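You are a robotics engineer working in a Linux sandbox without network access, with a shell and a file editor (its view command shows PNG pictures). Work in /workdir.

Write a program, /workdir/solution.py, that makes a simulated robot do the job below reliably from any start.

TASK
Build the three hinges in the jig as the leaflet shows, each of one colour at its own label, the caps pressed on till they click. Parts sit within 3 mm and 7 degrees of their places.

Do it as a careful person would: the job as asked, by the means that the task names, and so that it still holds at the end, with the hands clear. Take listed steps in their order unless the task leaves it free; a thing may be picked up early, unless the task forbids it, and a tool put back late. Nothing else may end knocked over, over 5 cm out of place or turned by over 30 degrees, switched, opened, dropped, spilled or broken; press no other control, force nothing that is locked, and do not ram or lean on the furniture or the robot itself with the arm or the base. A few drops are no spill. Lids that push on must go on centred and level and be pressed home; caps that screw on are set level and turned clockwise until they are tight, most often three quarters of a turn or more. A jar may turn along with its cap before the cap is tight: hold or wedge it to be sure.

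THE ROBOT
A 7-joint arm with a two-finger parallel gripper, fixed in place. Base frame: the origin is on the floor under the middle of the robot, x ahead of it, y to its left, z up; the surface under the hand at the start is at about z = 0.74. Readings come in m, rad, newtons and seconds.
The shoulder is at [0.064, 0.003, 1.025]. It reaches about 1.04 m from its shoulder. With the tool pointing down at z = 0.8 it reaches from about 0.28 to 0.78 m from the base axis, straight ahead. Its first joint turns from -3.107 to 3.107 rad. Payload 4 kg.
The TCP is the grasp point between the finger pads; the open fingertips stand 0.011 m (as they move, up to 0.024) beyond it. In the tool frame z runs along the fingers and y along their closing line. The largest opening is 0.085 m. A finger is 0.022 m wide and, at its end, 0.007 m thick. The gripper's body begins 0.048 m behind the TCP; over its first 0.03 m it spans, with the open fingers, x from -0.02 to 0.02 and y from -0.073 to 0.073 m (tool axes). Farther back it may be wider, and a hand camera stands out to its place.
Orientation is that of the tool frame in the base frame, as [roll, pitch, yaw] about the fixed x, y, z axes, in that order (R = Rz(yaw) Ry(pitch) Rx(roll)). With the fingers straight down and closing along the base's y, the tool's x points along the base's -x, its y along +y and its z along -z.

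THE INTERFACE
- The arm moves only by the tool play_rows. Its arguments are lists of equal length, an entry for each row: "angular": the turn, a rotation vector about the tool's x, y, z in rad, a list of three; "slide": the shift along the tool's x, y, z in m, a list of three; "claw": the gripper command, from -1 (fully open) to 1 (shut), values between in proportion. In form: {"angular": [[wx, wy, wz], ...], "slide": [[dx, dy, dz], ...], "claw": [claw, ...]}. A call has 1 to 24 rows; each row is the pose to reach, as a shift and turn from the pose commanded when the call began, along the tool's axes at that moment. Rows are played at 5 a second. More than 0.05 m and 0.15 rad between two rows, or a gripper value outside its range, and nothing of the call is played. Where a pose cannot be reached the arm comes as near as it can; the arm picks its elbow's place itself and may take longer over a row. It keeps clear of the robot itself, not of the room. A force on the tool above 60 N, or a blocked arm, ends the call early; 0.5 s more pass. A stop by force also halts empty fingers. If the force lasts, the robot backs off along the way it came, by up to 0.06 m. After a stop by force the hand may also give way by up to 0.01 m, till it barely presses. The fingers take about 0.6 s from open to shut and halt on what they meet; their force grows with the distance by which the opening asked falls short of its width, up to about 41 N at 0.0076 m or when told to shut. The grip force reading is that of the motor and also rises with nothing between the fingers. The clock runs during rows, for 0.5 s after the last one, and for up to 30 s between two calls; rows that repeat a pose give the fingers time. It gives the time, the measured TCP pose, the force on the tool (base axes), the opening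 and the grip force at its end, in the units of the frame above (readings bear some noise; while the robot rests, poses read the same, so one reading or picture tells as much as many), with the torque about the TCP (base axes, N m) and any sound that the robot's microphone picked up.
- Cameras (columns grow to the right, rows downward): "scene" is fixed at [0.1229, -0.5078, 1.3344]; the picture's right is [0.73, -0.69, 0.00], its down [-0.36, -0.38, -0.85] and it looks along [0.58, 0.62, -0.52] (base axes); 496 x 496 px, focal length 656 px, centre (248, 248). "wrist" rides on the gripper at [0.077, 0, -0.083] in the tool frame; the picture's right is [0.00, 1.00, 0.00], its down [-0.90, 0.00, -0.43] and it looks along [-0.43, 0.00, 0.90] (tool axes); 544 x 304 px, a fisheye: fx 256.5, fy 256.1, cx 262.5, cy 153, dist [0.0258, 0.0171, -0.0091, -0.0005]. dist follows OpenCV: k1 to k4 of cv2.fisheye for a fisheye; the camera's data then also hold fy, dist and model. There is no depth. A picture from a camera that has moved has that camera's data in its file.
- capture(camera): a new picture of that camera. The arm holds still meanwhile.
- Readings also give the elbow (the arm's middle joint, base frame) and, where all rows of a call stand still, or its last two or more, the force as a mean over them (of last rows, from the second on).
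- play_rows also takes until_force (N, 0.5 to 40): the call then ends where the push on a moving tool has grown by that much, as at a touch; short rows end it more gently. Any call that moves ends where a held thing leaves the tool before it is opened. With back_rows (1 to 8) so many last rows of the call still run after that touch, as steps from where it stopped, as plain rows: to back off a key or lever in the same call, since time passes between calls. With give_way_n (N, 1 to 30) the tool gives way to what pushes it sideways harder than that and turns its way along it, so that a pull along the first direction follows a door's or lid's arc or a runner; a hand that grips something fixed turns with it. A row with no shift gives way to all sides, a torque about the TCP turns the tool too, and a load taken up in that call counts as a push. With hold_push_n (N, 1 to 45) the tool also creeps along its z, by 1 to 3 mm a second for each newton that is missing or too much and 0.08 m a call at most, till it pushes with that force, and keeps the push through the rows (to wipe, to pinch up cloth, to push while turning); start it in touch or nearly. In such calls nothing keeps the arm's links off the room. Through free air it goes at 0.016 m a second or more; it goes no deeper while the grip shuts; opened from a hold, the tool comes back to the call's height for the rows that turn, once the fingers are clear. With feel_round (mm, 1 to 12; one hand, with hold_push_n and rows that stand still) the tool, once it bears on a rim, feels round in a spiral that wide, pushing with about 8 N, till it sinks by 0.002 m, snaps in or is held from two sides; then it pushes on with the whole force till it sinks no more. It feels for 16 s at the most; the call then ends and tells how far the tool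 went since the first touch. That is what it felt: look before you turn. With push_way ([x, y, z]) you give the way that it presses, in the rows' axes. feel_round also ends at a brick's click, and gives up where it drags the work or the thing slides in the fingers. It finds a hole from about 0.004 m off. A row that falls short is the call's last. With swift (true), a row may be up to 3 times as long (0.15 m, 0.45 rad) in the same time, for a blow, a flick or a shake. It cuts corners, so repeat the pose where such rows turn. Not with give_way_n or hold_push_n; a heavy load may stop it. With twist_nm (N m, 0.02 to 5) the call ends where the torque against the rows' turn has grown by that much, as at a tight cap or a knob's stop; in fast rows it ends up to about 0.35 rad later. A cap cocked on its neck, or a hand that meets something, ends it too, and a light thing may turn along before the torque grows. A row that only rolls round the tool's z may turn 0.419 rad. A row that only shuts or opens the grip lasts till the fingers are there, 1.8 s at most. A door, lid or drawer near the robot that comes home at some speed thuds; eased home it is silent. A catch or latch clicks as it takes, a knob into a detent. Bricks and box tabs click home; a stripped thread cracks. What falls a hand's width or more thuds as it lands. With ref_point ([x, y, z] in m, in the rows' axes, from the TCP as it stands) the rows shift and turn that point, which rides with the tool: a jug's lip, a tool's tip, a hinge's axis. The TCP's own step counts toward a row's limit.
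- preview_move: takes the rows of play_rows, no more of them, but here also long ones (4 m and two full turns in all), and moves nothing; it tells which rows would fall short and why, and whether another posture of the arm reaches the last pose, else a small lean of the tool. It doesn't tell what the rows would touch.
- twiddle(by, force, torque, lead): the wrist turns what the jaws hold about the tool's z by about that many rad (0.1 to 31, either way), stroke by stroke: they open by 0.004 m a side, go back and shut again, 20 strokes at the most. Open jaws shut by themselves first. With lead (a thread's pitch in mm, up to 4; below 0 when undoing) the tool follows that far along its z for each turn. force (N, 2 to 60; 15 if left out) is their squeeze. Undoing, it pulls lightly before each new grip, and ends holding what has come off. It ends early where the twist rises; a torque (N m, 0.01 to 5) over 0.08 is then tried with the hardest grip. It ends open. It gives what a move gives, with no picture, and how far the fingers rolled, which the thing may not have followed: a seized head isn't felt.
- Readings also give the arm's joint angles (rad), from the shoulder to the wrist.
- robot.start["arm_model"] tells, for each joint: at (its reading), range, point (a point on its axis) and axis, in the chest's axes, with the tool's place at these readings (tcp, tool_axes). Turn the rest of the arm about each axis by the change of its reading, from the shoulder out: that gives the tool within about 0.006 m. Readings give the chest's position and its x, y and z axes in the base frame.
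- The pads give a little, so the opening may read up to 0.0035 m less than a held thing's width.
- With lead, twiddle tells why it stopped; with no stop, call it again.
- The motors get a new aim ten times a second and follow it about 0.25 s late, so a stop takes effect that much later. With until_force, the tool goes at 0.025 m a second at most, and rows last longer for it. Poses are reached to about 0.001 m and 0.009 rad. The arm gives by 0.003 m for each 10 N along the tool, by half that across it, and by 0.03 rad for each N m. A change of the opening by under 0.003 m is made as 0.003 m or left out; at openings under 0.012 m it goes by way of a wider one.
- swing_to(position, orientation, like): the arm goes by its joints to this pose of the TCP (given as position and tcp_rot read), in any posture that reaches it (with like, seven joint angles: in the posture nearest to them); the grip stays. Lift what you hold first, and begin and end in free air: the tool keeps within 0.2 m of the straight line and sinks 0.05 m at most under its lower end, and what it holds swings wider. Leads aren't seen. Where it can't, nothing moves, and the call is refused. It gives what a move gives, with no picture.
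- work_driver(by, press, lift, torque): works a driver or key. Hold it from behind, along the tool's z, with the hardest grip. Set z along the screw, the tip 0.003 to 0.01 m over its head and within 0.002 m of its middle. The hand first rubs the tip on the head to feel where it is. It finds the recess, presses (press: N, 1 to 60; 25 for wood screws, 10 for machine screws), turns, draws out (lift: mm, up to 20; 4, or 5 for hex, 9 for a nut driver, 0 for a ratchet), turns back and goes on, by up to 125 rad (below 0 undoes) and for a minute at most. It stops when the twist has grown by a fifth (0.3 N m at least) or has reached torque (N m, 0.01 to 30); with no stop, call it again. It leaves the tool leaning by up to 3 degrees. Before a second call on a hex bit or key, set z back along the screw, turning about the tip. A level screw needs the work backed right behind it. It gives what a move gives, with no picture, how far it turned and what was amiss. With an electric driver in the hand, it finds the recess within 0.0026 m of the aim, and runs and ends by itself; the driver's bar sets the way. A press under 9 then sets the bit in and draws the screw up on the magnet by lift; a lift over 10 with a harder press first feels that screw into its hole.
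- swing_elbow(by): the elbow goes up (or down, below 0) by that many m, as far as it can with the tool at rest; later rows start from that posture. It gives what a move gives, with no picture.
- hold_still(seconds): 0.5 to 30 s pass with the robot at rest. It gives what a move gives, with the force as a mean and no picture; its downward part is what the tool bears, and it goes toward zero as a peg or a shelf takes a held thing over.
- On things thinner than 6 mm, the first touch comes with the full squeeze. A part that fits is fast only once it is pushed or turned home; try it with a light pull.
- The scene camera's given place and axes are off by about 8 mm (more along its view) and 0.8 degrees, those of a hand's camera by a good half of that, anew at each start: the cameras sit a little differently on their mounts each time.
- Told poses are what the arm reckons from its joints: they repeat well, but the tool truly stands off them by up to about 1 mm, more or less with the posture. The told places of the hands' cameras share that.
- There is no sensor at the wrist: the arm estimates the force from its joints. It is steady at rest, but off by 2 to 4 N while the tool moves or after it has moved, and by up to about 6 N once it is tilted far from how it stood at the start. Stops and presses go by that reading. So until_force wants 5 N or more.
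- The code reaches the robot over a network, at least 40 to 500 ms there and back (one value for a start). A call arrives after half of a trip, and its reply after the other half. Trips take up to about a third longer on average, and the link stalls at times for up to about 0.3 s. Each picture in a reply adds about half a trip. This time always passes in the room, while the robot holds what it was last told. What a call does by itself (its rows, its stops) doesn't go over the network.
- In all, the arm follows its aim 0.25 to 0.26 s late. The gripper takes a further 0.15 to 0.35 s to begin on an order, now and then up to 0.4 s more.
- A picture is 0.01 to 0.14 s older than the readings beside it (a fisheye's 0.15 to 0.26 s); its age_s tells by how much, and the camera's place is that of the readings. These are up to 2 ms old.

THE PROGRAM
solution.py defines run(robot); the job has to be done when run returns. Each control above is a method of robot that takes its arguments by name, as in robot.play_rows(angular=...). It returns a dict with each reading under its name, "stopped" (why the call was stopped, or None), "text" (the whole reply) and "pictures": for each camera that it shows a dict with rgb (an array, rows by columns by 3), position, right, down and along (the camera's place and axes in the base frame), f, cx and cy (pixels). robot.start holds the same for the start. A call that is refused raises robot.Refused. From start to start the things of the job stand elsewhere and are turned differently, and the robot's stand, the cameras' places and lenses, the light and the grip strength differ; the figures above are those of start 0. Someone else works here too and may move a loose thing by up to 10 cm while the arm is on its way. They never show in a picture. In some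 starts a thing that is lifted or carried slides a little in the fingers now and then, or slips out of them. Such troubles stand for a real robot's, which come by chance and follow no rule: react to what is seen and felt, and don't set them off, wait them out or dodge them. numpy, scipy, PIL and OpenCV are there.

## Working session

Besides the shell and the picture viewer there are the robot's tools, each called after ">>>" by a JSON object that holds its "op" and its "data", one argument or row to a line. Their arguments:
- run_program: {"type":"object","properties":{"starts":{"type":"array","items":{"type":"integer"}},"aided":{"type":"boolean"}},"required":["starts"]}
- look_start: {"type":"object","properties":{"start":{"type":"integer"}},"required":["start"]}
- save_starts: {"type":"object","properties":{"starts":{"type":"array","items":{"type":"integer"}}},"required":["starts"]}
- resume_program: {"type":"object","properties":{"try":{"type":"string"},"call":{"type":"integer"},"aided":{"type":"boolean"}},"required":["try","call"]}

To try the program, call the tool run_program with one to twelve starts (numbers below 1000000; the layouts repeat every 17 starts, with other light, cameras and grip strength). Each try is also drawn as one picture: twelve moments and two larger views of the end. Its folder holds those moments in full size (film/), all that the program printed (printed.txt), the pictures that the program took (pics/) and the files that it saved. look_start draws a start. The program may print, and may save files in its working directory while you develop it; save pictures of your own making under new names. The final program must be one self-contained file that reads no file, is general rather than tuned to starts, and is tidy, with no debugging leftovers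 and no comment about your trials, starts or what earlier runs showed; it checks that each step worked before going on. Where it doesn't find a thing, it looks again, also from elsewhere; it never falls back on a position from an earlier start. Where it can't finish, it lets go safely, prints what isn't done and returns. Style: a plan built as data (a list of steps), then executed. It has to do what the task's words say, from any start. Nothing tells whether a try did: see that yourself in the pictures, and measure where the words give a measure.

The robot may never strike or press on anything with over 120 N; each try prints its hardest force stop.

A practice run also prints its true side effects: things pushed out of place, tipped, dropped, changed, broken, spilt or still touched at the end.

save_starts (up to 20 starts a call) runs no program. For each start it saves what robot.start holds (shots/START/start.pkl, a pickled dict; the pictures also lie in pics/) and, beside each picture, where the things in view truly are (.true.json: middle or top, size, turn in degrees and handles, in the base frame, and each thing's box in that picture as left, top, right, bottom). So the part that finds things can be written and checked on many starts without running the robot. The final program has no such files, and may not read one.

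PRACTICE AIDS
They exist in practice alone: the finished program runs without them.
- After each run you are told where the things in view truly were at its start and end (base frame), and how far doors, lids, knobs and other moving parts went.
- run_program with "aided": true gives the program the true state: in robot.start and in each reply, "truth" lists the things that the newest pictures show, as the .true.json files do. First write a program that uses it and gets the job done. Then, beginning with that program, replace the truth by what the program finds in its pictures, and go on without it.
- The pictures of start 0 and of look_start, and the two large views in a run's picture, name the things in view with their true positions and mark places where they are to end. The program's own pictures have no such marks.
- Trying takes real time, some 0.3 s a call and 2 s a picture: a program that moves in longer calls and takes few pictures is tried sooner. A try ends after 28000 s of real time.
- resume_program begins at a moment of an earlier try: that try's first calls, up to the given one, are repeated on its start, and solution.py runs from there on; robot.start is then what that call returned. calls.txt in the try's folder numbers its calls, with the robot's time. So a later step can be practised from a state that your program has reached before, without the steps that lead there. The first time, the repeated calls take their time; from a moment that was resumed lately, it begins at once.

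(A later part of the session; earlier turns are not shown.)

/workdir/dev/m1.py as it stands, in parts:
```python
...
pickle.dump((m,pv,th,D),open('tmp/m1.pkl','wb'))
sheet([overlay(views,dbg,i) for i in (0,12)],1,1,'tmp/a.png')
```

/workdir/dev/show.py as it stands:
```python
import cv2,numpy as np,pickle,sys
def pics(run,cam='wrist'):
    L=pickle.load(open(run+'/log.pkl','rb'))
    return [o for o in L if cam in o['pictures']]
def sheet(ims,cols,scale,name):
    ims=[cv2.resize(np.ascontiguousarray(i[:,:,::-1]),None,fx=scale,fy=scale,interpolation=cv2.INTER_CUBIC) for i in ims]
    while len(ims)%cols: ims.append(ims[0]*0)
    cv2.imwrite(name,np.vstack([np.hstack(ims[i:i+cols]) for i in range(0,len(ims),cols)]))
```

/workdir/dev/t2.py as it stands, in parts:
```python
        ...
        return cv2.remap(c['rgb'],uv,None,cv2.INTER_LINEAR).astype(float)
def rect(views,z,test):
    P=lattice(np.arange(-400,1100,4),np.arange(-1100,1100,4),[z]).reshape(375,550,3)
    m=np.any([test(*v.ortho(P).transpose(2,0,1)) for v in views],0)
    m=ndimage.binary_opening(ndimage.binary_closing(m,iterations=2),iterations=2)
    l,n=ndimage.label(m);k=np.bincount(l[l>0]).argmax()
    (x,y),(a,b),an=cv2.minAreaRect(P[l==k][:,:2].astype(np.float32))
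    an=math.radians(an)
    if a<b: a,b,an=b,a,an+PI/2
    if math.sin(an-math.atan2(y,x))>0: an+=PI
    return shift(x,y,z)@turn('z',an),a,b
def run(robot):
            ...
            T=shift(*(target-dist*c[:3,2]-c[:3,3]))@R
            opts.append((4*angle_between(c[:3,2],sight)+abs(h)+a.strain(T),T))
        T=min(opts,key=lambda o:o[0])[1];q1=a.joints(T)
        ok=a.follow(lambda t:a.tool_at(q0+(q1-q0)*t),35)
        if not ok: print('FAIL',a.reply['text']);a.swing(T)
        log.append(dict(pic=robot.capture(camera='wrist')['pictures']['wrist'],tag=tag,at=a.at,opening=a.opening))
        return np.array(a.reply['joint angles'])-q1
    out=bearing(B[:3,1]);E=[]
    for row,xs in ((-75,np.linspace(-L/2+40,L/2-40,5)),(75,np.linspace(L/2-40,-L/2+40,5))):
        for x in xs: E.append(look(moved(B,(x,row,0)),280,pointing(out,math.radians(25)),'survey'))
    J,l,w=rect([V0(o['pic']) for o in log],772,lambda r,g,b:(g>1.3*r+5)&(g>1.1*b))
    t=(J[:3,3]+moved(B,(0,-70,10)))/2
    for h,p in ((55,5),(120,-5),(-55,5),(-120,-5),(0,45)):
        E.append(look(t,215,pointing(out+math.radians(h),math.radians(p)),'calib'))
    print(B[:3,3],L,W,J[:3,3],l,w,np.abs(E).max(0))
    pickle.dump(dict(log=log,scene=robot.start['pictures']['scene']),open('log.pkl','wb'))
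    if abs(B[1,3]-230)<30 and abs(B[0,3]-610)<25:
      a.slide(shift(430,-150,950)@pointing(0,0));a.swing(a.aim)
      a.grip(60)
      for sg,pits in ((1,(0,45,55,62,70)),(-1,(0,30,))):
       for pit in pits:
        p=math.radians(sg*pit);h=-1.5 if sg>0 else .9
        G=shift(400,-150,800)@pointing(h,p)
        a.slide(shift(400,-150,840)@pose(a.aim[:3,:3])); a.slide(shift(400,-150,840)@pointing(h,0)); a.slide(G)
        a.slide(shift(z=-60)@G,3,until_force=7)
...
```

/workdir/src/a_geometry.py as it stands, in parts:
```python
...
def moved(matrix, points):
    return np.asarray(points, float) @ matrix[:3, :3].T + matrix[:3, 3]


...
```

```bash
cd /workdir && python3 - <<'E'
import sys,pickle; sys.path.insert(0,'dev')
from show import *
L=pickle.load(open('runs/009_start4/log.pkl','rb'))['log']
sheet([o['pic']['rgb'] for o in L[:12]],3,1.1,'tmp/a.png')
s=open('dev/t2.py').read()
s=s.replace("def rect(views,z,test):","def rect(views,z,test,B=None):").replace("    m=ndimage.binary_opening(","    if B is not None: m&=(abs(moved(inv(B),P))[...,:2]<[370,170]).all(-1)\n    m=ndimage.binary_opening(").replace("(g>1.1*b))","(g>1.1*b),B)")
s=s.replace("if abs(B[1,3]-230)<30 and abs(B[0,3]-610)<25:","if abs(robot.start['position'][0]-.4462)<.001:")
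open('dev/t2.py','w').write(s)
E
cat src/a_geometry.py src/c_arm.py dev/t2.py > solution.py; grep -c . runs/009_start4/calls.txt; ls runs/009_start4
```

```text
32
calls.txt
film
film.png
log.pkl
pics
printed.txt
solution.py
```

View /workdir/tmp/a.png

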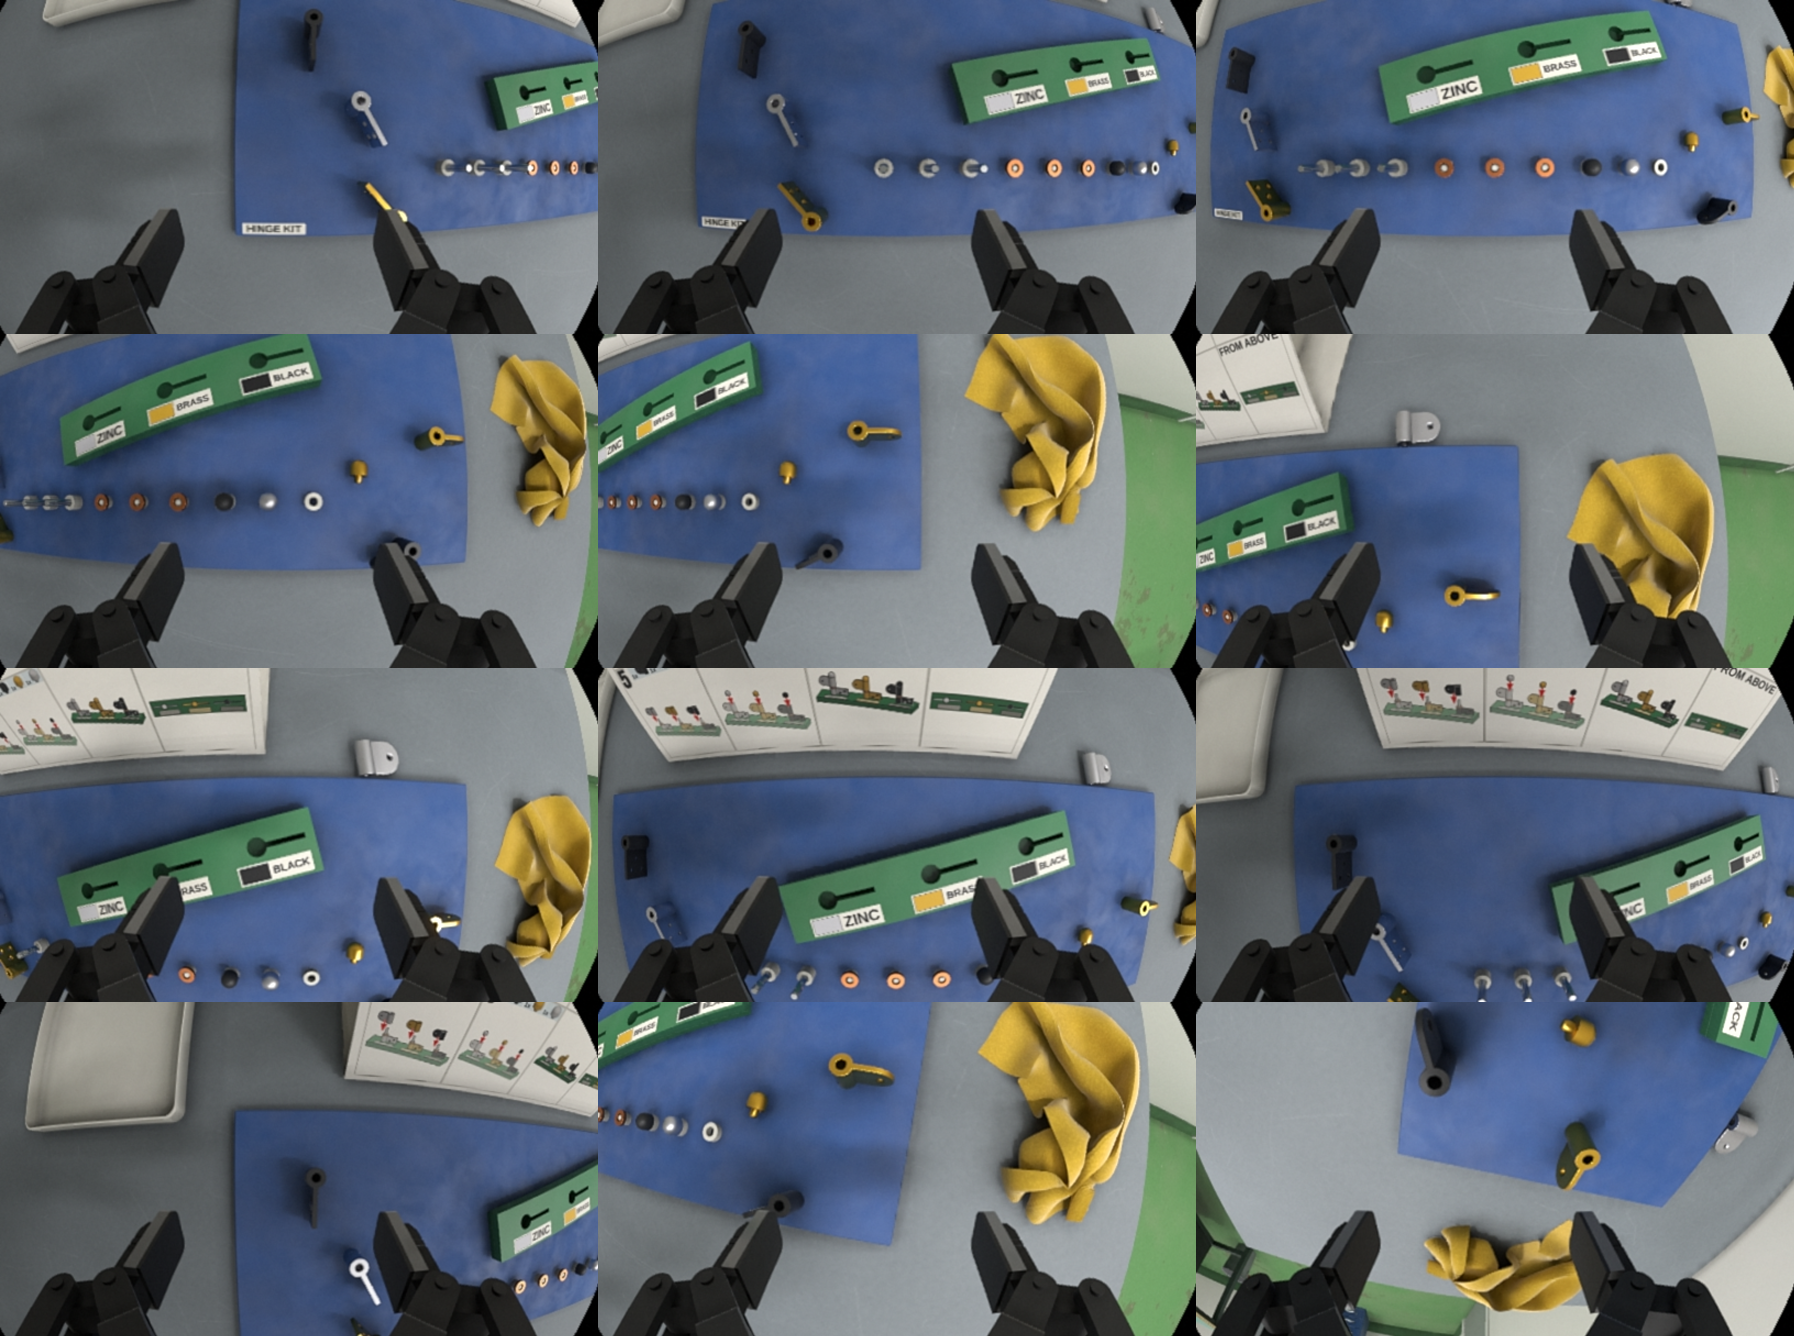

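```bash
cd /workdir && sed -i 's/((-75,np.linspace(-L\/2+40,L\/2-40,5)),(75,np.linspace(L\/2-40,-L\/2+40,5)))/((-115,np.linspace(-L\/2+65,L\/2-65,5)),(50,np.linspace(L\/2-65,-L\/2+65,5)))/' dev/t2.py && grep -n "for row" dev/t2.py && cat src/a_geometry.py src/c_arm.py dev/t2.py > solution.py
```

```text
43:    for row,xs in ((-115,np.linspace(-L/2+65,L/2-65,5)),(50,np.linspace(L/2-65,-L/2+65,5))):
```

>>> {"op": "run_program", "data": {
  "starts": [17,21,22,23,24,25,26,28,29,30,31,33]
}}

```text
start 17: the program ran to its end; ended at 62 s after 32 calls; force stops 0; side effects: none; picture: runs/010_start17/film.png
truly, at the start (base frame, m): hinge jig middle [0.69, 0.13, 0.761], turned -90.0 degrees; square hinge leaf middle [0.654, 0.352, 0.768], turned 174.0 degrees; hinge pin middle [0.59, 0.29, 0.776], turned -90.0 degrees; bearing washer middle [0.59, 0.158, 0.761], turned -90.0 degrees; round hinge leaf middle [0.717, -0.12, 0.768], turned -180.0 degrees; square hinge leaf middle [0.548, 0.316, 0.768], turned 83.0 degrees; hinge pin middle [0.59, 0.248, 0.776], turned -90.0 degrees; bearing washer middle [0.59, 0.11, 0.761], turned -90.0 degrees; round hinge leaf middle [0.645, -0.226, 0.768], turned 80.0 degrees; square hinge leaf middle [0.737, 0.392, 0.768], turned -162.0 degrees; hinge pin middle [0.59, 0.206, 0.776], turned -90.0 degrees; bearing washer middle [0.59, 0.062, 0.761], turned -90.0 degrees; round hinge leaf middle [0.573, -0.229, 0.768], turned -84.0 degrees; hinge cap middle [0.59, -0.029, 0.762], turned -90.0 degrees; hinge cap middle [0.591, -0.095, 0.759], turned 4.0 degrees; hinge cap middle [0.59, 0.014, 0.762], turned -90.0 degrees
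truly, at the end (base frame, m): hinge jig middle [0.69, 0.13, 0.761], turned -90.0 degrees; square hinge leaf middle [0.654, 0.352, 0.768], turned 174.0 degrees; hinge pin middle [0.59, 0.29, 0.776], turned -90.0 degrees; bearing washer middle [0.59, 0.158, 0.761], turned -90.0 degrees; round hinge leaf middle [0.717, -0.12, 0.768], turned -180.0 degrees; square hinge leaf middle [0.548, 0.316, 0.768], turned 83.0 degrees; hinge pin middle [0.59, 0.248, 0.776], turned -90.0 degrees; bearing washer middle [0.59, 0.11, 0.761], turned -90.0 degrees; round hinge leaf middle [0.645, -0.226, 0.768], turned 80.0 degrees; square hinge leaf middle [0.737, 0.392, 0.768], turned -162.0 degrees; hinge pin middle [0.59, 0.206, 0.776], turned -90.0 degrees; bearing washer middle [0.59, 0.062, 0.761], turned -90.0 degrees; round hinge leaf middle [0.573, -0.229, 0.768], turned -84.0 degrees; hinge cap middle [0.59, -0.029, 0.762], turned -90.0 degrees; hinge cap middle [0.591, -0.095, 0.759], turned 4.0 degrees; hinge cap middle [0.59, 0.014, 0.762], turned -90.0 degrees
[664. 110. 750.] 788.0 288.0 [694. 132. 772.] 320.0 68.0 [0.74 0.32 1.16 0.03 0.87 0.87 0.77]

start 21: the program ran to its end; ended at 55 s after 33 calls; force stops 0; side effects: none; picture: runs/010_start21/film.png
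truly, at the start (base frame, m): hinge jig middle [0.369, -0.621, 0.761], turned -120.0 degrees; square hinge leaf middle [0.541, -0.356, 0.768], turned 164.0 degrees; hinge pin middle [0.446, -0.389, 0.776], turned -135.0 degrees; bearing washer middle [0.352, -0.482, 0.761], turned -135.0 degrees; round hinge leaf middle [0.305, -0.859, 0.746], turned -128.0 degrees; square hinge leaf middle [0.476, -0.31, 0.768], turned -3.0 degrees; hinge pin middle [0.416, -0.419, 0.776], turned -135.0 degrees; bearing washer middle [0.318, -0.516, 0.761], turned -135.0 degrees; round hinge leaf middle [0.14, -0.784, 0.768], turned -135.0 degrees; square hinge leaf middle [0.634, -0.377, 0.768], turned 133.0 degrees; hinge pin middle [0.386, -0.448, 0.776], turned -135.0 degrees; bearing washer middle [0.284, -0.55, 0.761], turned -135.0 degrees; round hinge leaf middle [0.098, -0.662, 0.768], turned 71.0 degrees; hinge cap middle [0.22, -0.614, 0.762], turned -135.0 degrees; hinge cap middle [0.179, -0.697, 0.759], turned -130.0 degrees; hinge cap middle [0.25, -0.584, 0.762], turned -135.0 degrees
truly, at the end (base frame, m): hinge jig middle [0.369, -0.621, 0.761], turned -120.0 degrees; square hinge leaf middle [0.541, -0.356, 0.768], turned 164.0 degrees; hinge pin middle [0.446, -0.389, 0.776], turned -135.0 degrees; bearing washer middle [0.352, -0.482, 0.761], turned -135.0 degrees; round hinge leaf middle [0.305, -0.859, 0.746], turned -128.0 degrees; square hinge leaf middle [0.476, -0.31, 0.768], turned -3.0 degrees; hinge pin middle [0.416, -0.419, 0.776], turned -135.0 degrees; bearing washer middle [0.318, -0.516, 0.761], turned -135.0 degrees; round hinge leaf middle [0.14, -0.784, 0.768], turned -135.0 degrees; square hinge leaf middle [0.634, -0.377, 0.768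], turned 133.0 degrees; hinge pin middle [0.386, -0.448, 0.776], turned -135.0 degrees; bearing washer middle [0.284, -0.55, 0.761], turned -135.0 degrees; round hinge leaf middle [0.098, -0.662, 0.768], turned 71.0 degrees; hinge cap middle [0.22, -0.614, 0.762], turned -135.0 degrees; hinge cap middle [0.179, -0.697, 0.759], turned -130.0 degrees; hinge cap middle [0.25, -0.584, 0.762], turned -135.0 degrees
[ 348.27 -556.33  750.  ] 737.4229125976562 272.2677001953125 [ 367.29 -617.18  772.  ] 312.81341552734375 72.71539306640625 [0.76 0.27 1.09 0.03 2.16 0.52 1.88]

start 22: the program ran to its end; ended at 52 s after 33 calls; force stops 0; side effects: none; picture: runs/010_start22/film.png
truly, at the start (base frame, m): hinge jig middle [0.556, 0.465, 0.761], turned 145.0 degrees; square hinge leaf middle [0.369, 0.641, 0.768], turned -86.0 degrees; hinge pin middle [0.389, 0.516, 0.776], turned -45.0 degrees; bearing washer middle [0.482, 0.423, 0.761], turned -45.0 degrees; round hinge leaf middle [0.872, 0.273, 0.768], turned 67.0 degrees; square hinge leaf middle [0.325, 0.443, 0.746], turned -63.0 degrees; hinge pin middle [0.418, 0.487, 0.776], turned -45.0 degrees; bearing washer middle [0.516, 0.389, 0.761], turned -45.0 degrees; round hinge leaf middle [0.779, 0.273, 0.768], turned 118.0 degrees; square hinge leaf middle [0.419, 0.688, 0.768], turned 53.0 degrees; hinge pin middle [0.448, 0.457, 0.776], turned -45.0 degrees; bearing washer middle [0.55, 0.355, 0.761], turned -45.0 degrees; round hinge leaf middle [0.703, 0.112, 0.768], turned -31.0 degrees; hinge cap middle [0.614, 0.291, 0.762], turned -45.0 degrees; hinge cap middle [0.696, 0.261, 0.759], turned -42.0 degrees; hinge cap middle [0.584, 0.321, 0.762], turned -45.0 degrees
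truly, at the end (base frame, m): hinge jig middle [0.556, 0.465, 0.761], turned 145.0 degrees; square hinge leaf middle [0.369, 0.641, 0.768], turned -86.0 degrees; hinge pin middle [0.389, 0.516, 0.776], turned -45.0 degrees; bearing washer middle [0.482, 0.423, 0.761], turned -45.0 degrees; round hinge leaf middle [0.872, 0.273, 0.768], turned 67.0 degrees; square hinge leaf middle [0.325, 0.443, 0.746], turned -63.0 degrees; hinge pin middle [0.418, 0.487, 0.776], turned -45.0 degrees; bearing washer middle [0.516, 0.389, 0.761], turned -45.0 degrees; round hinge leaf middle [0.779, 0.273, 0.768], turned 118.0 degrees; square hinge leaf middle [0.419, 0.688, 0.768], turned 53.0 degrees; hinge pin middle [0.448, 0.457, 0.776], turned -45.0 degrees; bearing washer middle [0.55, 0.355, 0.761], turned -45.0 degrees; round hinge leaf middle [0.703, 0.112, 0.768], turned -31.0 degrees; hinge cap middle [0.614, 0.291, 0.762], turned -45.0 degrees; hinge cap middle [0.696, 0.261, 0.759], turned -42.0 degrees; hinge cap middle [0.584, 0.321, 0.762], turned -45.0 degrees
[553.12 454.12 750.  ] 760.4446411132812 282.6112365722656 [552.14 463.59 772.  ] 322.825439453125 74.88577270507812 [0.56 0.22 0.88 0.02 1.66 0.54 1.4 ]

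start 23: the program ran to its end; ended at 131 s after 63 calls; force stops 0; side effects: none; picture: runs/010_start23/film.png
truly, at the start (base frame, m): hinge jig middle [0.64, 0.03, 0.761], turned -90.0 degrees; square hinge leaf middle [0.6, 0.311, 0.768], turned 157.0 degrees; hinge pin middle [0.54, 0.19, 0.776], turned -90.0 degrees; bearing washer middle [0.54, 0.058, 0.761], turned -90.0 degrees; round hinge leaf middle [0.783, -0.241, 0.746], turned 93.0 degrees; square hinge leaf middle [0.514, 0.313, 0.768], turned -6.0 degrees; hinge pin middle [0.54, 0.148, 0.776], turned -90.0 degrees; bearing washer middle [0.54, 0.01, 0.761], turned -90.0 degrees; round hinge leaf middle [0.66, -0.3, 0.768], turned -139.0 degrees; square hinge leaf middle [0.708, 0.254, 0.768], turned 35.0 degrees; hinge pin middle [0.54, 0.106, 0.776], turned -90.0 degrees; bearing washer middle [0.54, -0.038, 0.761], turned -90.0 degrees; round hinge leaf middle [0.519, -0.319, 0.768], turned -106.0 degrees; hinge cap middle [0.54, -0.129, 0.762], turned -90.0 degrees; hinge cap middle [0.54, -0.172, 0.762], turned -90.0 degrees; hinge cap middle [0.54, -0.086, 0.762], turned -90.0 degrees
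truly, at the end (base frame, m): hinge jig middle [0.64, 0.03, 0.761], turned -90.0 degrees; square hinge leaf middle [0.6, 0.311, 0.768], turned 157.0 degrees; hinge pin middle [0.54, 0.19, 0.776], turned -90.0 degrees; bearing washer middle [0.54, 0.058, 0.761], turned -90.0 degrees; round hinge leaf middle [0.783, -0.241, 0.746], turned 93.0 degrees; square hinge leaf middle [0.514, 0.313, 0.768], turned -6.0 degrees; hinge pin middle [0.54, 0.148, 0.776], turned -90.0 degrees; bearing washer middle [0.54, 0.01, 0.761], turned -90.0 degrees; round hinge leaf middle [0.66, -0.3, 0.768], turned -139.0 degrees; square hinge leaf middle [0.708, 0.254, 0.768], turned 35.0 degrees; hinge pin middle [0.54, 0.106, 0.776], turned -90.0 degrees; bearing washer middle [0.54, -0.038, 0.761], turned -90.0 degrees; round hinge leaf middle [0.519, -0.319, 0.768], turned -106.0 degrees; hinge kit board middle [0.61, 0.03, 0.753], turned -90.0 degrees; yellow cloth middle [0.619, -0.502, 0.758], its own corners [[0.552, -0.436, 0.741], [0.516, -0.521, 0.761], [0.72, -0.531, 0.743], [0.654, -0.4, 0.741]], 34% lying open
[602.  54. 750.] 755.9998779296875 275.99993896484375 [636.  30. 772.] 316.0 64.0 [0.72 0.18 0.96 0.02 0.7  0.3  0.68]
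0 1 z 758.8000000000001 [ -0.22  -0.26  20.77  20.73  36.76  36.71 108.66] [-2.6 -1.4  2.2]
45 1 z 760.9 [-0.33 -0.31 12.72 12.75 19.76 19.8  41.93] [ 2.3 -0.5 -0.3]
55 1 z 760.0 [ 0.21 -0.04 10.17  9.88 14.4  14.06 22.15] [2.9 0.9 2.2]
62 1 z 758.4 [-0.22 -0.37  7.43  7.27  9.65  9.45  7.63] [3.1 0.3 2.7]
70 1 z 760.6 [ 3.7   3.71  8.61  8.62  8.51  8.52 -4.61] [3.2 0.4 2.6]
0 -1 z 837.2 [ 64.35  89.01  71.49  99.61  71.53 104.73  98.  ] [ 0.8 -0.6  2. ]
30 -1 z 762.0 [ -0.02   0.07  16.88  16.99  27.7   27.83 118.89] [-0.4  1.2  3.4]

start 24: the program ran to its end; ended at 49 s after 32 calls; force stops 0; side effects: none; picture: runs/010_start24/film.png
truly, at the start (base frame, m): hinge jig middle [0.69, 0.03, 0.761], turned -90.0 degrees; square hinge leaf middle [0.656, 0.311, 0.768], turned 169.0 degrees; hinge pin middle [0.59, 0.19, 0.776], turned -90.0 degrees; bearing washer middle [0.59, 0.058, 0.761], turned -90.0 degrees; round hinge leaf middle [0.79, -0.243, 0.768], turned 35.0 degrees; square hinge leaf middle [0.499, 0.258, 0.746], turned -90.0 degrees; hinge pin middle [0.59, 0.148, 0.776], turned -90.0 degrees; bearing washer middle [0.59, 0.01, 0.761], turned -90.0 degrees; round hinge leaf middle [0.646, -0.314, 0.768], turned 172.0 degrees; square hinge leaf middle [0.79, 0.27, 0.768], turned 0.0 degrees; hinge pin middle [0.59, 0.106, 0.776], turned -90.0 degrees; bearing washer middle [0.59, -0.038, 0.761], turned -90.0 degrees; round hinge leaf middle [0.556, -0.306, 0.768], turned -86.0 degrees; hinge cap middle [0.59, -0.129, 0.762], turned -90.0 degrees; hinge cap middle [0.585, -0.212, 0.759], turned -178.0 degrees; hinge cap middle [0.59, -0.086, 0.762], turned -90.0 degrees
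truly, at the end (base frame, m): hinge jig middle [0.69, 0.03, 0.761], turned -90.0 degrees; square hinge leaf middle [0.656, 0.311, 0.768], turned 169.0 degrees; hinge pin middle [0.59, 0.19, 0.776], turned -90.0 degrees; bearing washer middle [0.59, 0.058, 0.761], turned -90.0 degrees; round hinge leaf middle [0.79, -0.243, 0.768], turned 35.0 degrees; square hinge leaf middle [0.499, 0.258, 0.746], turned -90.0 degrees; hinge pin middle [0.59, 0.148, 0.776], turned -90.0 degrees; bearing washer middle [0.59, 0.01, 0.761], turned -90.0 degrees; round hinge leaf middle [0.646, -0.314, 0.768], turned 172.0 degrees; square hinge leaf middle [0.79, 0.27, 0.768], turned 0.0 degrees; hinge pin middle [0.59, 0.106, 0.776], turned -90.0 degrees; bearing washer middle [0.59, -0.038, 0.761], turned -90.0 degrees; round hinge leaf middle [0.556, -0.306, 0.768], turned -86.0 degrees; hinge cap middle [0.59, -0.129, 0.762], turned -90.0 degrees; hinge cap middle [0.585, -0.212, 0.759], turned -178.0 degrees; hinge cap middle [0.59, -0.086, 0.762], turned -90.0 degrees
[669.74  33.27 750.  ] 765.723388671875 282.35504150390625 [692.  30. 772.] 324.0 72.0 [0.6  0.16 0.87 0.02 0.8  0.56 0.74]

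start 25: the program ran to its end; ended at 51 s after 32 calls; force stops 0; side effects: none; picture: runs/010_start25/film.png
truly, at the start (base frame, m): hinge jig middle [0.66, 0.05, 0.761], turned -95.0 degrees; square hinge leaf middle [0.697, 0.398, 0.768], turned -86.0 degrees; hinge pin middle [0.59, 0.24, 0.776], turned -90.0 degrees; bearing washer middle [0.59, 0.108, 0.761], turned -90.0 degrees; round hinge leaf middle [0.72, -0.166, 0.768], turned 26.0 degrees; square hinge leaf middle [0.548, 0.28, 0.768], turned -147.0 degrees; hinge pin middle [0.59, 0.198, 0.776], turned -90.0 degrees; bearing washer middle [0.59, 0.06, 0.761], turned -90.0 degrees; round hinge leaf middle [0.621, -0.192, 0.768], turned 93.0 degrees; square hinge leaf middle [0.797, 0.364, 0.768], turned -108.0 degrees; hinge pin middle [0.59, 0.156, 0.776], turned -90.0 degrees; bearing washer middle [0.59, 0.012, 0.761], turned -90.0 degrees; round hinge leaf middle [0.568, -0.182, 0.768], turned -126.0 degrees; hinge cap middle [0.59, -0.079, 0.762], turned -90.0 degrees; hinge cap middle [0.59, -0.122, 0.762], turned -90.0 degrees; hinge cap middle [0.59, -0.036, 0.762], turned -90.0 degrees
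truly, at the end (base frame, m): hinge jig middle [0.66, 0.05, 0.761], turned -95.0 degrees; square hinge leaf middle [0.697, 0.398, 0.768], turned -86.0 degrees; hinge pin middle [0.59, 0.24, 0.776], turned -90.0 degrees; bearing washer middle [0.59, 0.108, 0.761], turned -90.0 degrees; round hinge leaf middle [0.72, -0.166, 0.768], turned 26.0 degrees; square hinge leaf middle [0.548, 0.28, 0.768], turned -147.0 degrees; hinge pin middle [0.59, 0.198, 0.776], turned -90.0 degrees; bearing washer middle [0.59, 0.06, 0.761], turned -90.0 degrees; round hinge leaf middle [0.621, -0.192, 0.768], turned 93.0 degrees; square hinge leaf middle [0.797, 0.364, 0.768], turned -108.0 degrees; hinge pin middle [0.59, 0.156, 0.776], turned -90.0 degrees; bearing washer middle [0.59, 0.012, 0.761], turned -90.0 degrees; round hinge leaf middle [0.568, -0.182, 0.768], turned -126.0 degrees; hinge cap middle [0.59, -0.079, 0.762], turned -90.0 degrees; hinge cap middle [0.59, -0.122, 0.762], turned -90.0 degrees; hinge cap middle [0.59, -0.036, 0.762], turned -90.0 degrees
[664.6   88.03 750.  ] 768.4727172851562 283.1398010253906 [663.64  56.51 772.  ] 321.21380615234375 67.46446990966797 [0.59 0.14 0.79 0.02 0.77 0.49 0.73]

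start 26: the program ran to its end; ended at 57 s after 32 calls; force stops 0; side effects: none; picture: runs/010_start26/film.png
truly, at the start (base frame, m): hinge jig middle [0.64, 0.23, 0.761], turned -90.0 degrees; square hinge leaf middle [0.634, 0.531, 0.768], turned -175.0 degrees; hinge pin middle [0.54, 0.39, 0.776], turned -90.0 degrees; bearing washer middle [0.54, 0.258, 0.761], turned -90.0 degrees; round hinge leaf middle [0.712, -0.02, 0.768], turned 147.0 degrees; square hinge leaf middle [0.505, 0.432, 0.768], turned 37.0 degrees; hinge pin middle [0.54, 0.348, 0.776], turned -90.0 degrees; bearing washer middle [0.54, 0.21, 0.761], turned -90.0 degrees; round hinge leaf middle [0.586, -0.003, 0.768], turned 147.0 degrees; square hinge leaf middle [0.683, 0.452, 0.768], turned -25.0 degrees; hinge pin middle [0.54, 0.306, 0.776], turned -90.0 degrees; bearing washer middle [0.54, 0.162, 0.761], turned -90.0 degrees; round hinge leaf middle [0.527, -0.056, 0.768], turned 160.0 degrees; hinge cap middle [0.54, 0.071, 0.762], turned -90.0 degrees; hinge cap middle [0.54, 0.028, 0.762], turned -90.0 degrees; hinge cap middle [0.54, 0.114, 0.762], turned -90.0 degrees
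truly, at the end (base frame, m): hinge jig middle [0.64, 0.23, 0.761], turned -90.0 degrees; square hinge leaf middle [0.634, 0.531, 0.768], turned -175.0 degrees; hinge pin middle [0.54, 0.39, 0.776], turned -90.0 degrees; bearing washer middle [0.54, 0.258, 0.761], turned -90.0 degrees; round hinge leaf middle [0.712, -0.02, 0.768], turned 147.0 degrees; square hinge leaf middle [0.505, 0.432, 0.768], turned 37.0 degrees; hinge pin middle [0.54, 0.348, 0.776], turned -90.0 degrees; bearing washer middle [0.54, 0.21, 0.761], turned -90.0 degrees; round hinge leaf middle [0.586, -0.003, 0.768], turned 147.0 degrees; square hinge leaf middle [0.683, 0.452, 0.768], turned -25.0 degrees; hinge pin middle [0.54, 0.306, 0.776], turned -90.0 degrees; bearing washer middle [0.54, 0.162, 0.761], turned -90.0 degrees; round hinge leaf middle [0.527, -0.056, 0.768], turned 160.0 degrees; hinge cap middle [0.54, 0.071, 0.762], turned -90.0 degrees; hinge cap middle [0.54, 0.028, 0.762], turned -90.0 degrees; hinge cap middle [0.54, 0.114, 0.762], turned -90.0 degrees
[604. 248. 750.] 727.9998779296875 271.99993896484375 [636. 238. 772.] 324.0 72.0 [0.7  0.14 0.89 0.02 0.65 0.5  0.6 ]

start 28: the program ran to its end; ended at 57 s after 33 calls; force stops 0; side effects: none; picture: runs/010_start28/film.png
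truly, at the start (base frame, m): hinge jig middle [0.69, -0.02, 0.761], turned -90.0 degrees; square hinge leaf middle [0.664, 0.207, 0.768], turned 85.0 degrees; hinge pin middle [0.59, 0.14, 0.776], turned -90.0 degrees; bearing washer middle [0.59, 0.008, 0.761], turned -90.0 degrees; round hinge leaf middle [0.786, -0.273, 0.768], turned 10.0 degrees; square hinge leaf middle [0.565, 0.185, 0.768], turned 18.0 degrees; hinge pin middle [0.59, 0.098, 0.776], turned -90.0 degrees; bearing washer middle [0.59, -0.04, 0.761], turned -90.0 degrees; round hinge leaf middle [0.679, -0.277, 0.768], turned 156.0 degrees; square hinge leaf middle [0.804, 0.281, 0.768], turned 27.0 degrees; hinge pin middle [0.59, 0.056, 0.776], turned -90.0 degrees; bearing washer middle [0.59, -0.088, 0.761], turned -90.0 degrees; round hinge leaf middle [0.58, -0.28, 0.768], turned 88.0 degrees; hinge cap middle [0.59, -0.179, 0.762], turned -90.0 degrees; hinge cap middle [0.59, -0.222, 0.762], turned -90.0 degrees; hinge cap middle [0.59, -0.136, 0.762], turned -90.0 degrees
truly, at the end (base frame, m): hinge jig middle [0.69, -0.02, 0.761], turned -90.0 degrees; square hinge leaf middle [0.664, 0.207, 0.768], turned 85.0 degrees; hinge pin middle [0.59, 0.14, 0.776], turned -90.0 degrees; bearing washer middle [0.59, 0.008, 0.761], turned -90.0 degrees; round hinge leaf middle [0.786, -0.273, 0.768], turned 10.0 degrees; square hinge leaf middle [0.565, 0.185, 0.768], turned 18.0 degrees; hinge pin middle [0.59, 0.098, 0.776], turned -90.0 degrees; bearing washer middle [0.59, -0.04, 0.761], turned -90.0 degrees; round hinge leaf middle [0.679, -0.277, 0.768], turned 156.0 degrees; square hinge leaf middle [0.804, 0.281, 0.768], turned 27.0 degrees; hinge pin middle [0.59, 0.056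, 0.776], turned -90.0 degrees; bearing washer middle [0.59, -0.088, 0.761], turned -90.0 degrees; round hinge leaf middle [0.58, -0.28, 0.768], turned 88.0 degrees; hinge cap middle [0.59, -0.179, 0.762], turned -90.0 degrees; hinge cap middle [0.59, -0.222, 0.762], turned -90.0 degrees; hinge cap middle [0.59, -0.136, 0.762], turned -90.0 degrees
[658. -28. 750.] 744.0 284.0 [688. -16. 772.] 320.0 72.0 [0.72 0.24 1.01 0.03 2.22 0.68 2.02]

start 29: the program ran to its end; ended at 52 s after 33 calls; force stops 0; side effects: none; picture: runs/010_start29/film.png
truly, at the start (base frame, m): hinge jig middle [0.767, -0.017, 0.761], turned 110.0 degrees; square hinge leaf middle [0.712, 0.267, 0.768], turned -84.0 degrees; hinge pin middle [0.64, 0.19, 0.776], turned -90.0 degrees; bearing washer middle [0.64, 0.058, 0.761], turned -90.0 degrees; round hinge leaf middle [0.799, -0.237, 0.768], turned -168.0 degrees; square hinge leaf middle [0.623, 0.235, 0.768], turned -12.0 degrees; hinge pin middle [0.64, 0.148, 0.776], turned -90.0 degrees; bearing washer middle [0.64, 0.01, 0.761], turned -90.0 degrees; round hinge leaf middle [0.718, -0.305, 0.768], turned -65.0 degrees; square hinge leaf middle [0.829, 0.269, 0.768], turned 15.0 degrees; hinge pin middle [0.64, 0.106, 0.776], turned -90.0 degrees; bearing washer middle [0.64, -0.038, 0.761], turned -90.0 degrees; round hinge leaf middle [0.572, -0.315, 0.768], turned -79.0 degrees; hinge cap middle [0.64, -0.129, 0.762], turned -90.0 degrees; hinge cap middle [0.64, -0.172, 0.762], turned -90.0 degrees; hinge cap middle [0.64, -0.086, 0.762], turned -90.0 degrees
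truly, at the end (base frame, m): hinge jig middle [0.767, -0.017, 0.761], turned 110.0 degrees; square hinge leaf middle [0.712, 0.267, 0.768], turned -84.0 degrees; hinge pin middle [0.64, 0.19, 0.776], turned -90.0 degrees; bearing washer middle [0.64, 0.058, 0.761], turned -90.0 degrees; round hinge leaf middle [0.799, -0.237, 0.768], turned -168.0 degrees; square hinge leaf middle [0.623, 0.235, 0.768], turned -12.0 degrees; hinge pin middle [0.64, 0.148, 0.776], turned -90.0 degrees; bearing washer middle [0.64, 0.01, 0.761], turned -90.0 degrees; round hinge leaf middle [0.718, -0.305, 0.768], turned -65.0 degrees; square hinge leaf middle [0.829, 0.269, 0.768], turned 15.0 degrees; hinge pin middle [0.64, 0.106, 0.776], turned -90.0 degrees; bearing washer middle [0.64, -0.038, 0.761], turned -90.0 degrees; round hinge leaf middle [0.572, -0.315, 0.768], turned -79.0 degrees; hinge cap middle [0.64, -0.129, 0.762], turned -90.0 degrees; hinge cap middle [0.64, -0.172, 0.762], turned -90.0 degrees; hinge cap middle [0.64, -0.086, 0.762], turned -90.0 degrees
[714.   4. 750.] 744.0 276.0 [767.85 -11.96 772.  ] 313.91363525390625 72.81321716308594 [0.54 0.21 0.85 0.02 1.67 0.55 1.41]

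start 30: the program ran to its end; ended at 52 s after 33 calls; force stops 0; side effects: none; picture: runs/010_start30/film.png
truly, at the start (base frame, m): hinge jig middle [0.69, -0.07, 0.761], turned -90.0 degrees; square hinge leaf middle [0.673, 0.204, 0.768], turned -28.0 degrees; hinge pin middle [0.59, 0.09, 0.776], turned -90.0 degrees; bearing washer middle [0.59, -0.042, 0.761], turned -90.0 degrees; round hinge leaf middle [0.785, -0.365, 0.768], turned 72.0 degrees; square hinge leaf middle [0.508, 0.159, 0.765], turned -178.0 degrees; hinge pin middle [0.59, 0.048, 0.776], turned -90.0 degrees; bearing washer middle [0.59, -0.09, 0.761], turned -90.0 degrees; round hinge leaf middle [0.708, -0.412, 0.768], turned 21.0 degrees; square hinge leaf middle [0.764, 0.221, 0.768], turned 130.0 degrees; hinge pin middle [0.59, 0.006, 0.776], turned -90.0 degrees; bearing washer middle [0.59, -0.138, 0.761], turned -90.0 degrees; round hinge leaf middle [0.563, -0.406, 0.768], turned -112.0 degrees; hinge cap middle [0.59, -0.229, 0.762], turned -90.0 degrees; hinge cap middle [0.59, -0.272, 0.762], turned -90.0 degrees; hinge cap middle [0.59, -0.186, 0.762], turned -90.0 degrees
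truly, at the end (base frame, m): hinge jig middle [0.69, -0.07, 0.761], turned -90.0 degrees; square hinge leaf middle [0.673, 0.204, 0.768], turned -28.0 degrees; hinge pin middle [0.59, 0.09, 0.776], turned -90.0 degrees; bearing washer middle [0.59, -0.042, 0.761], turned -90.0 degrees; round hinge leaf middle [0.785, -0.365, 0.768], turned 72.0 degrees; square hinge leaf middle [0.508, 0.159, 0.765], turned -178.0 degrees; hinge pin middle [0.59, 0.048, 0.776], turned -90.0 degrees; bearing washer middle [0.59, -0.09, 0.761], turned -90.0 degrees; round hinge leaf middle [0.708, -0.412, 0.768], turned 21.0 degrees; square hinge leaf middle [0.764, 0.221, 0.768], turned 130.0 degrees; hinge pin middle [0.59, 0.006, 0.776], turned -90.0 degrees; bearing washer middle [0.59, -0.138, 0.761], turned -90.0 degrees; round hinge leaf middle [0.563, -0.406, 0.768], turned -112.0 degrees; hinge cap middle [0.59, -0.229, 0.762], turned -90.0 degrees; hinge cap middle [0.59, -0.272, 0.762], turned -90.0 degrees; hinge cap middle [0.59, -0.186, 0.762], turned -90.0 degrees
[668.56 -66.78 750.  ] 756.6806030273438 312.0249328613281 [688. -70. 772.] 316.0 64.0 [0.65 0.29 1.   0.03 2.04 0.57 1.8 ]

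start 31: the program ran to its end; ended at 50 s after 33 calls; force stops 0; side effects: none; picture: runs/010_start31/film.png
truly, at the start (base frame, m): hinge jig middle [0.69, -0.02, 0.761], turned -90.0 degrees; square hinge leaf middle [0.694, 0.28, 0.768], turned 171.0 degrees; hinge pin middle [0.59, 0.14, 0.776], turned -90.0 degrees; bearing washer middle [0.59, 0.008, 0.761], turned -90.0 degrees; round hinge leaf middle [0.737, -0.289, 0.768], turned 27.0 degrees; square hinge leaf middle [0.522, 0.26, 0.768], turned -148.0 degrees; hinge pin middle [0.59, 0.098, 0.776], turned -90.0 degrees; bearing washer middle [0.59, -0.04, 0.761], turned -90.0 degrees; round hinge leaf middle [0.658, -0.28, 0.768], turned 97.0 degrees; square hinge leaf middle [0.744, 0.212, 0.768], turned 138.0 degrees; hinge pin middle [0.59, 0.056, 0.776], turned -90.0 degrees; bearing washer middle [0.59, -0.088, 0.761], turned -90.0 degrees; round hinge leaf middle [0.538, -0.331, 0.768], turned -165.0 degrees; hinge cap middle [0.59, -0.179, 0.762], turned -90.0 degrees; hinge cap middle [0.611, -0.262, 0.759], turned 35.0 degrees; hinge cap middle [0.59, -0.136, 0.762], turned -90.0 degrees
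truly, at the end (base frame, m): hinge jig middle [0.69, -0.02, 0.761], turned -90.0 degrees; square hinge leaf middle [0.694, 0.28, 0.768], turned 171.0 degrees; hinge pin middle [0.59, 0.14, 0.776], turned -90.0 degrees; bearing washer middle [0.59, 0.008, 0.761], turned -90.0 degrees; round hinge leaf middle [0.737, -0.289, 0.768], turned 27.0 degrees; square hinge leaf middle [0.522, 0.26, 0.768], turned -148.0 degrees; hinge pin middle [0.59, 0.098, 0.776], turned -90.0 degrees; bearing washer middle [0.59, -0.04, 0.761], turned -90.0 degrees; round hinge leaf middle [0.658, -0.28, 0.768], turned 97.0 degrees; square hinge leaf middle [0.744, 0.212, 0.768], turned 138.0 degrees; hinge pin middle [0.59, 0.056, 0.776], turned -90.0 degrees; bearing washer middle [0.59, -0.088, 0.761], turned -90.0 degrees; round hinge leaf middle [0.538, -0.331, 0.768], turned -165.0 degrees; hinge cap middle [0.59, -0.179, 0.762], turned -90.0 degrees; hinge cap middle [0.611, -0.262, 0.759], turned 35.0 degrees; hinge cap middle [0.59, -0.136, 0.762], turned -90.0 degrees
[656. -28. 750.] 760.0 280.0 [688. -20. 772.] 312.0 64.0 [0.71 0.25 0.98 0.02 2.16 0.68 1.95]

start 33: the program ran to its end; ended at 53 s after 32 calls; force stops 0; side effects: none; picture: runs/010_start33/film.png
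truly, at the start (base frame, m): hinge jig middle [0.668, 0.006, 0.761], turned -70.0 degrees; square hinge leaf middle [0.576, 0.259, 0.768], turned 109.0 degrees; hinge pin middle [0.54, 0.19, 0.776], turned -90.0 degrees; bearing washer middle [0.54, 0.058, 0.761], turned -90.0 degrees; round hinge leaf middle [0.692, -0.23, 0.768], turned 82.0 degrees; square hinge leaf middle [0.466, 0.26, 0.752], turned 19.0 degrees; hinge pin middle [0.54, 0.148, 0.776], turned -90.0 degrees; bearing washer middle [0.54, 0.01, 0.761], turned -90.0 degrees; round hinge leaf middle [0.661, -0.332, 0.768], turned 165.0 degrees; square hinge leaf middle [0.691, 0.276, 0.768], turned -11.0 degrees; hinge pin middle [0.54, 0.106, 0.776], turned -90.0 degrees; bearing washer middle [0.54, -0.038, 0.761], turned -90.0 degrees; round hinge leaf middle [0.501, -0.267, 0.768], turned 113.0 degrees; hinge cap middle [0.54, -0.129, 0.762], turned -90.0 degrees; hinge cap middle [0.563, -0.207, 0.759], turned 19.0 degrees; hinge cap middle [0.54, -0.086, 0.762], turned -90.0 degrees
truly, at the end (base frame, m): hinge jig middle [0.668, 0.006, 0.761], turned -70.0 degrees; bearing washer middle [0.54, 0.058, 0.761], turned -90.0 degrees; round hinge leaf middle [0.692, -0.23, 0.768], turned 82.0 degrees; square hinge leaf middle [0.466, 0.26, 0.752], turned 19.0 degrees; hinge pin middle [0.54, 0.148, 0.776], turned -90.0 degrees; bearing washer middle [0.54, 0.01, 0.761], turned -90.0 degrees; round hinge leaf middle [0.661, -0.332, 0.768], turned 165.0 degrees; square hinge leaf middle [0.691, 0.276, 0.768], turned -11.0 degrees; hinge pin middle [0.54, 0.106, 0.776], turned -90.0 degrees; bearing washer middle [0.54, -0.038, 0.761], turned -90.0 degrees; round hinge leaf middle [0.501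, -0.267, 0.768], turned 113.0 degrees; hinge cap middle [0.54, -0.129, 0.762], turned -90.0 degrees; hinge cap middle [0.563, -0.207, 0.759], turned 19.0 degrees; hinge cap middle [0.54, -0.086, 0.762], turned -90.0 degrees; hinge kit board middle [0.61, 0.03, 0.753], turned -90.0 degrees; hinge leaflet middle [0.878, 0.037, 0.873], turned -89.0 degrees
[600.  42. 750.] 772.0 280.0 [662.12   7.08 772.  ] 321.61309814453125 78.63197326660156 [0.6  0.09 0.73 0.02 0.81 0.33 0.74]
```

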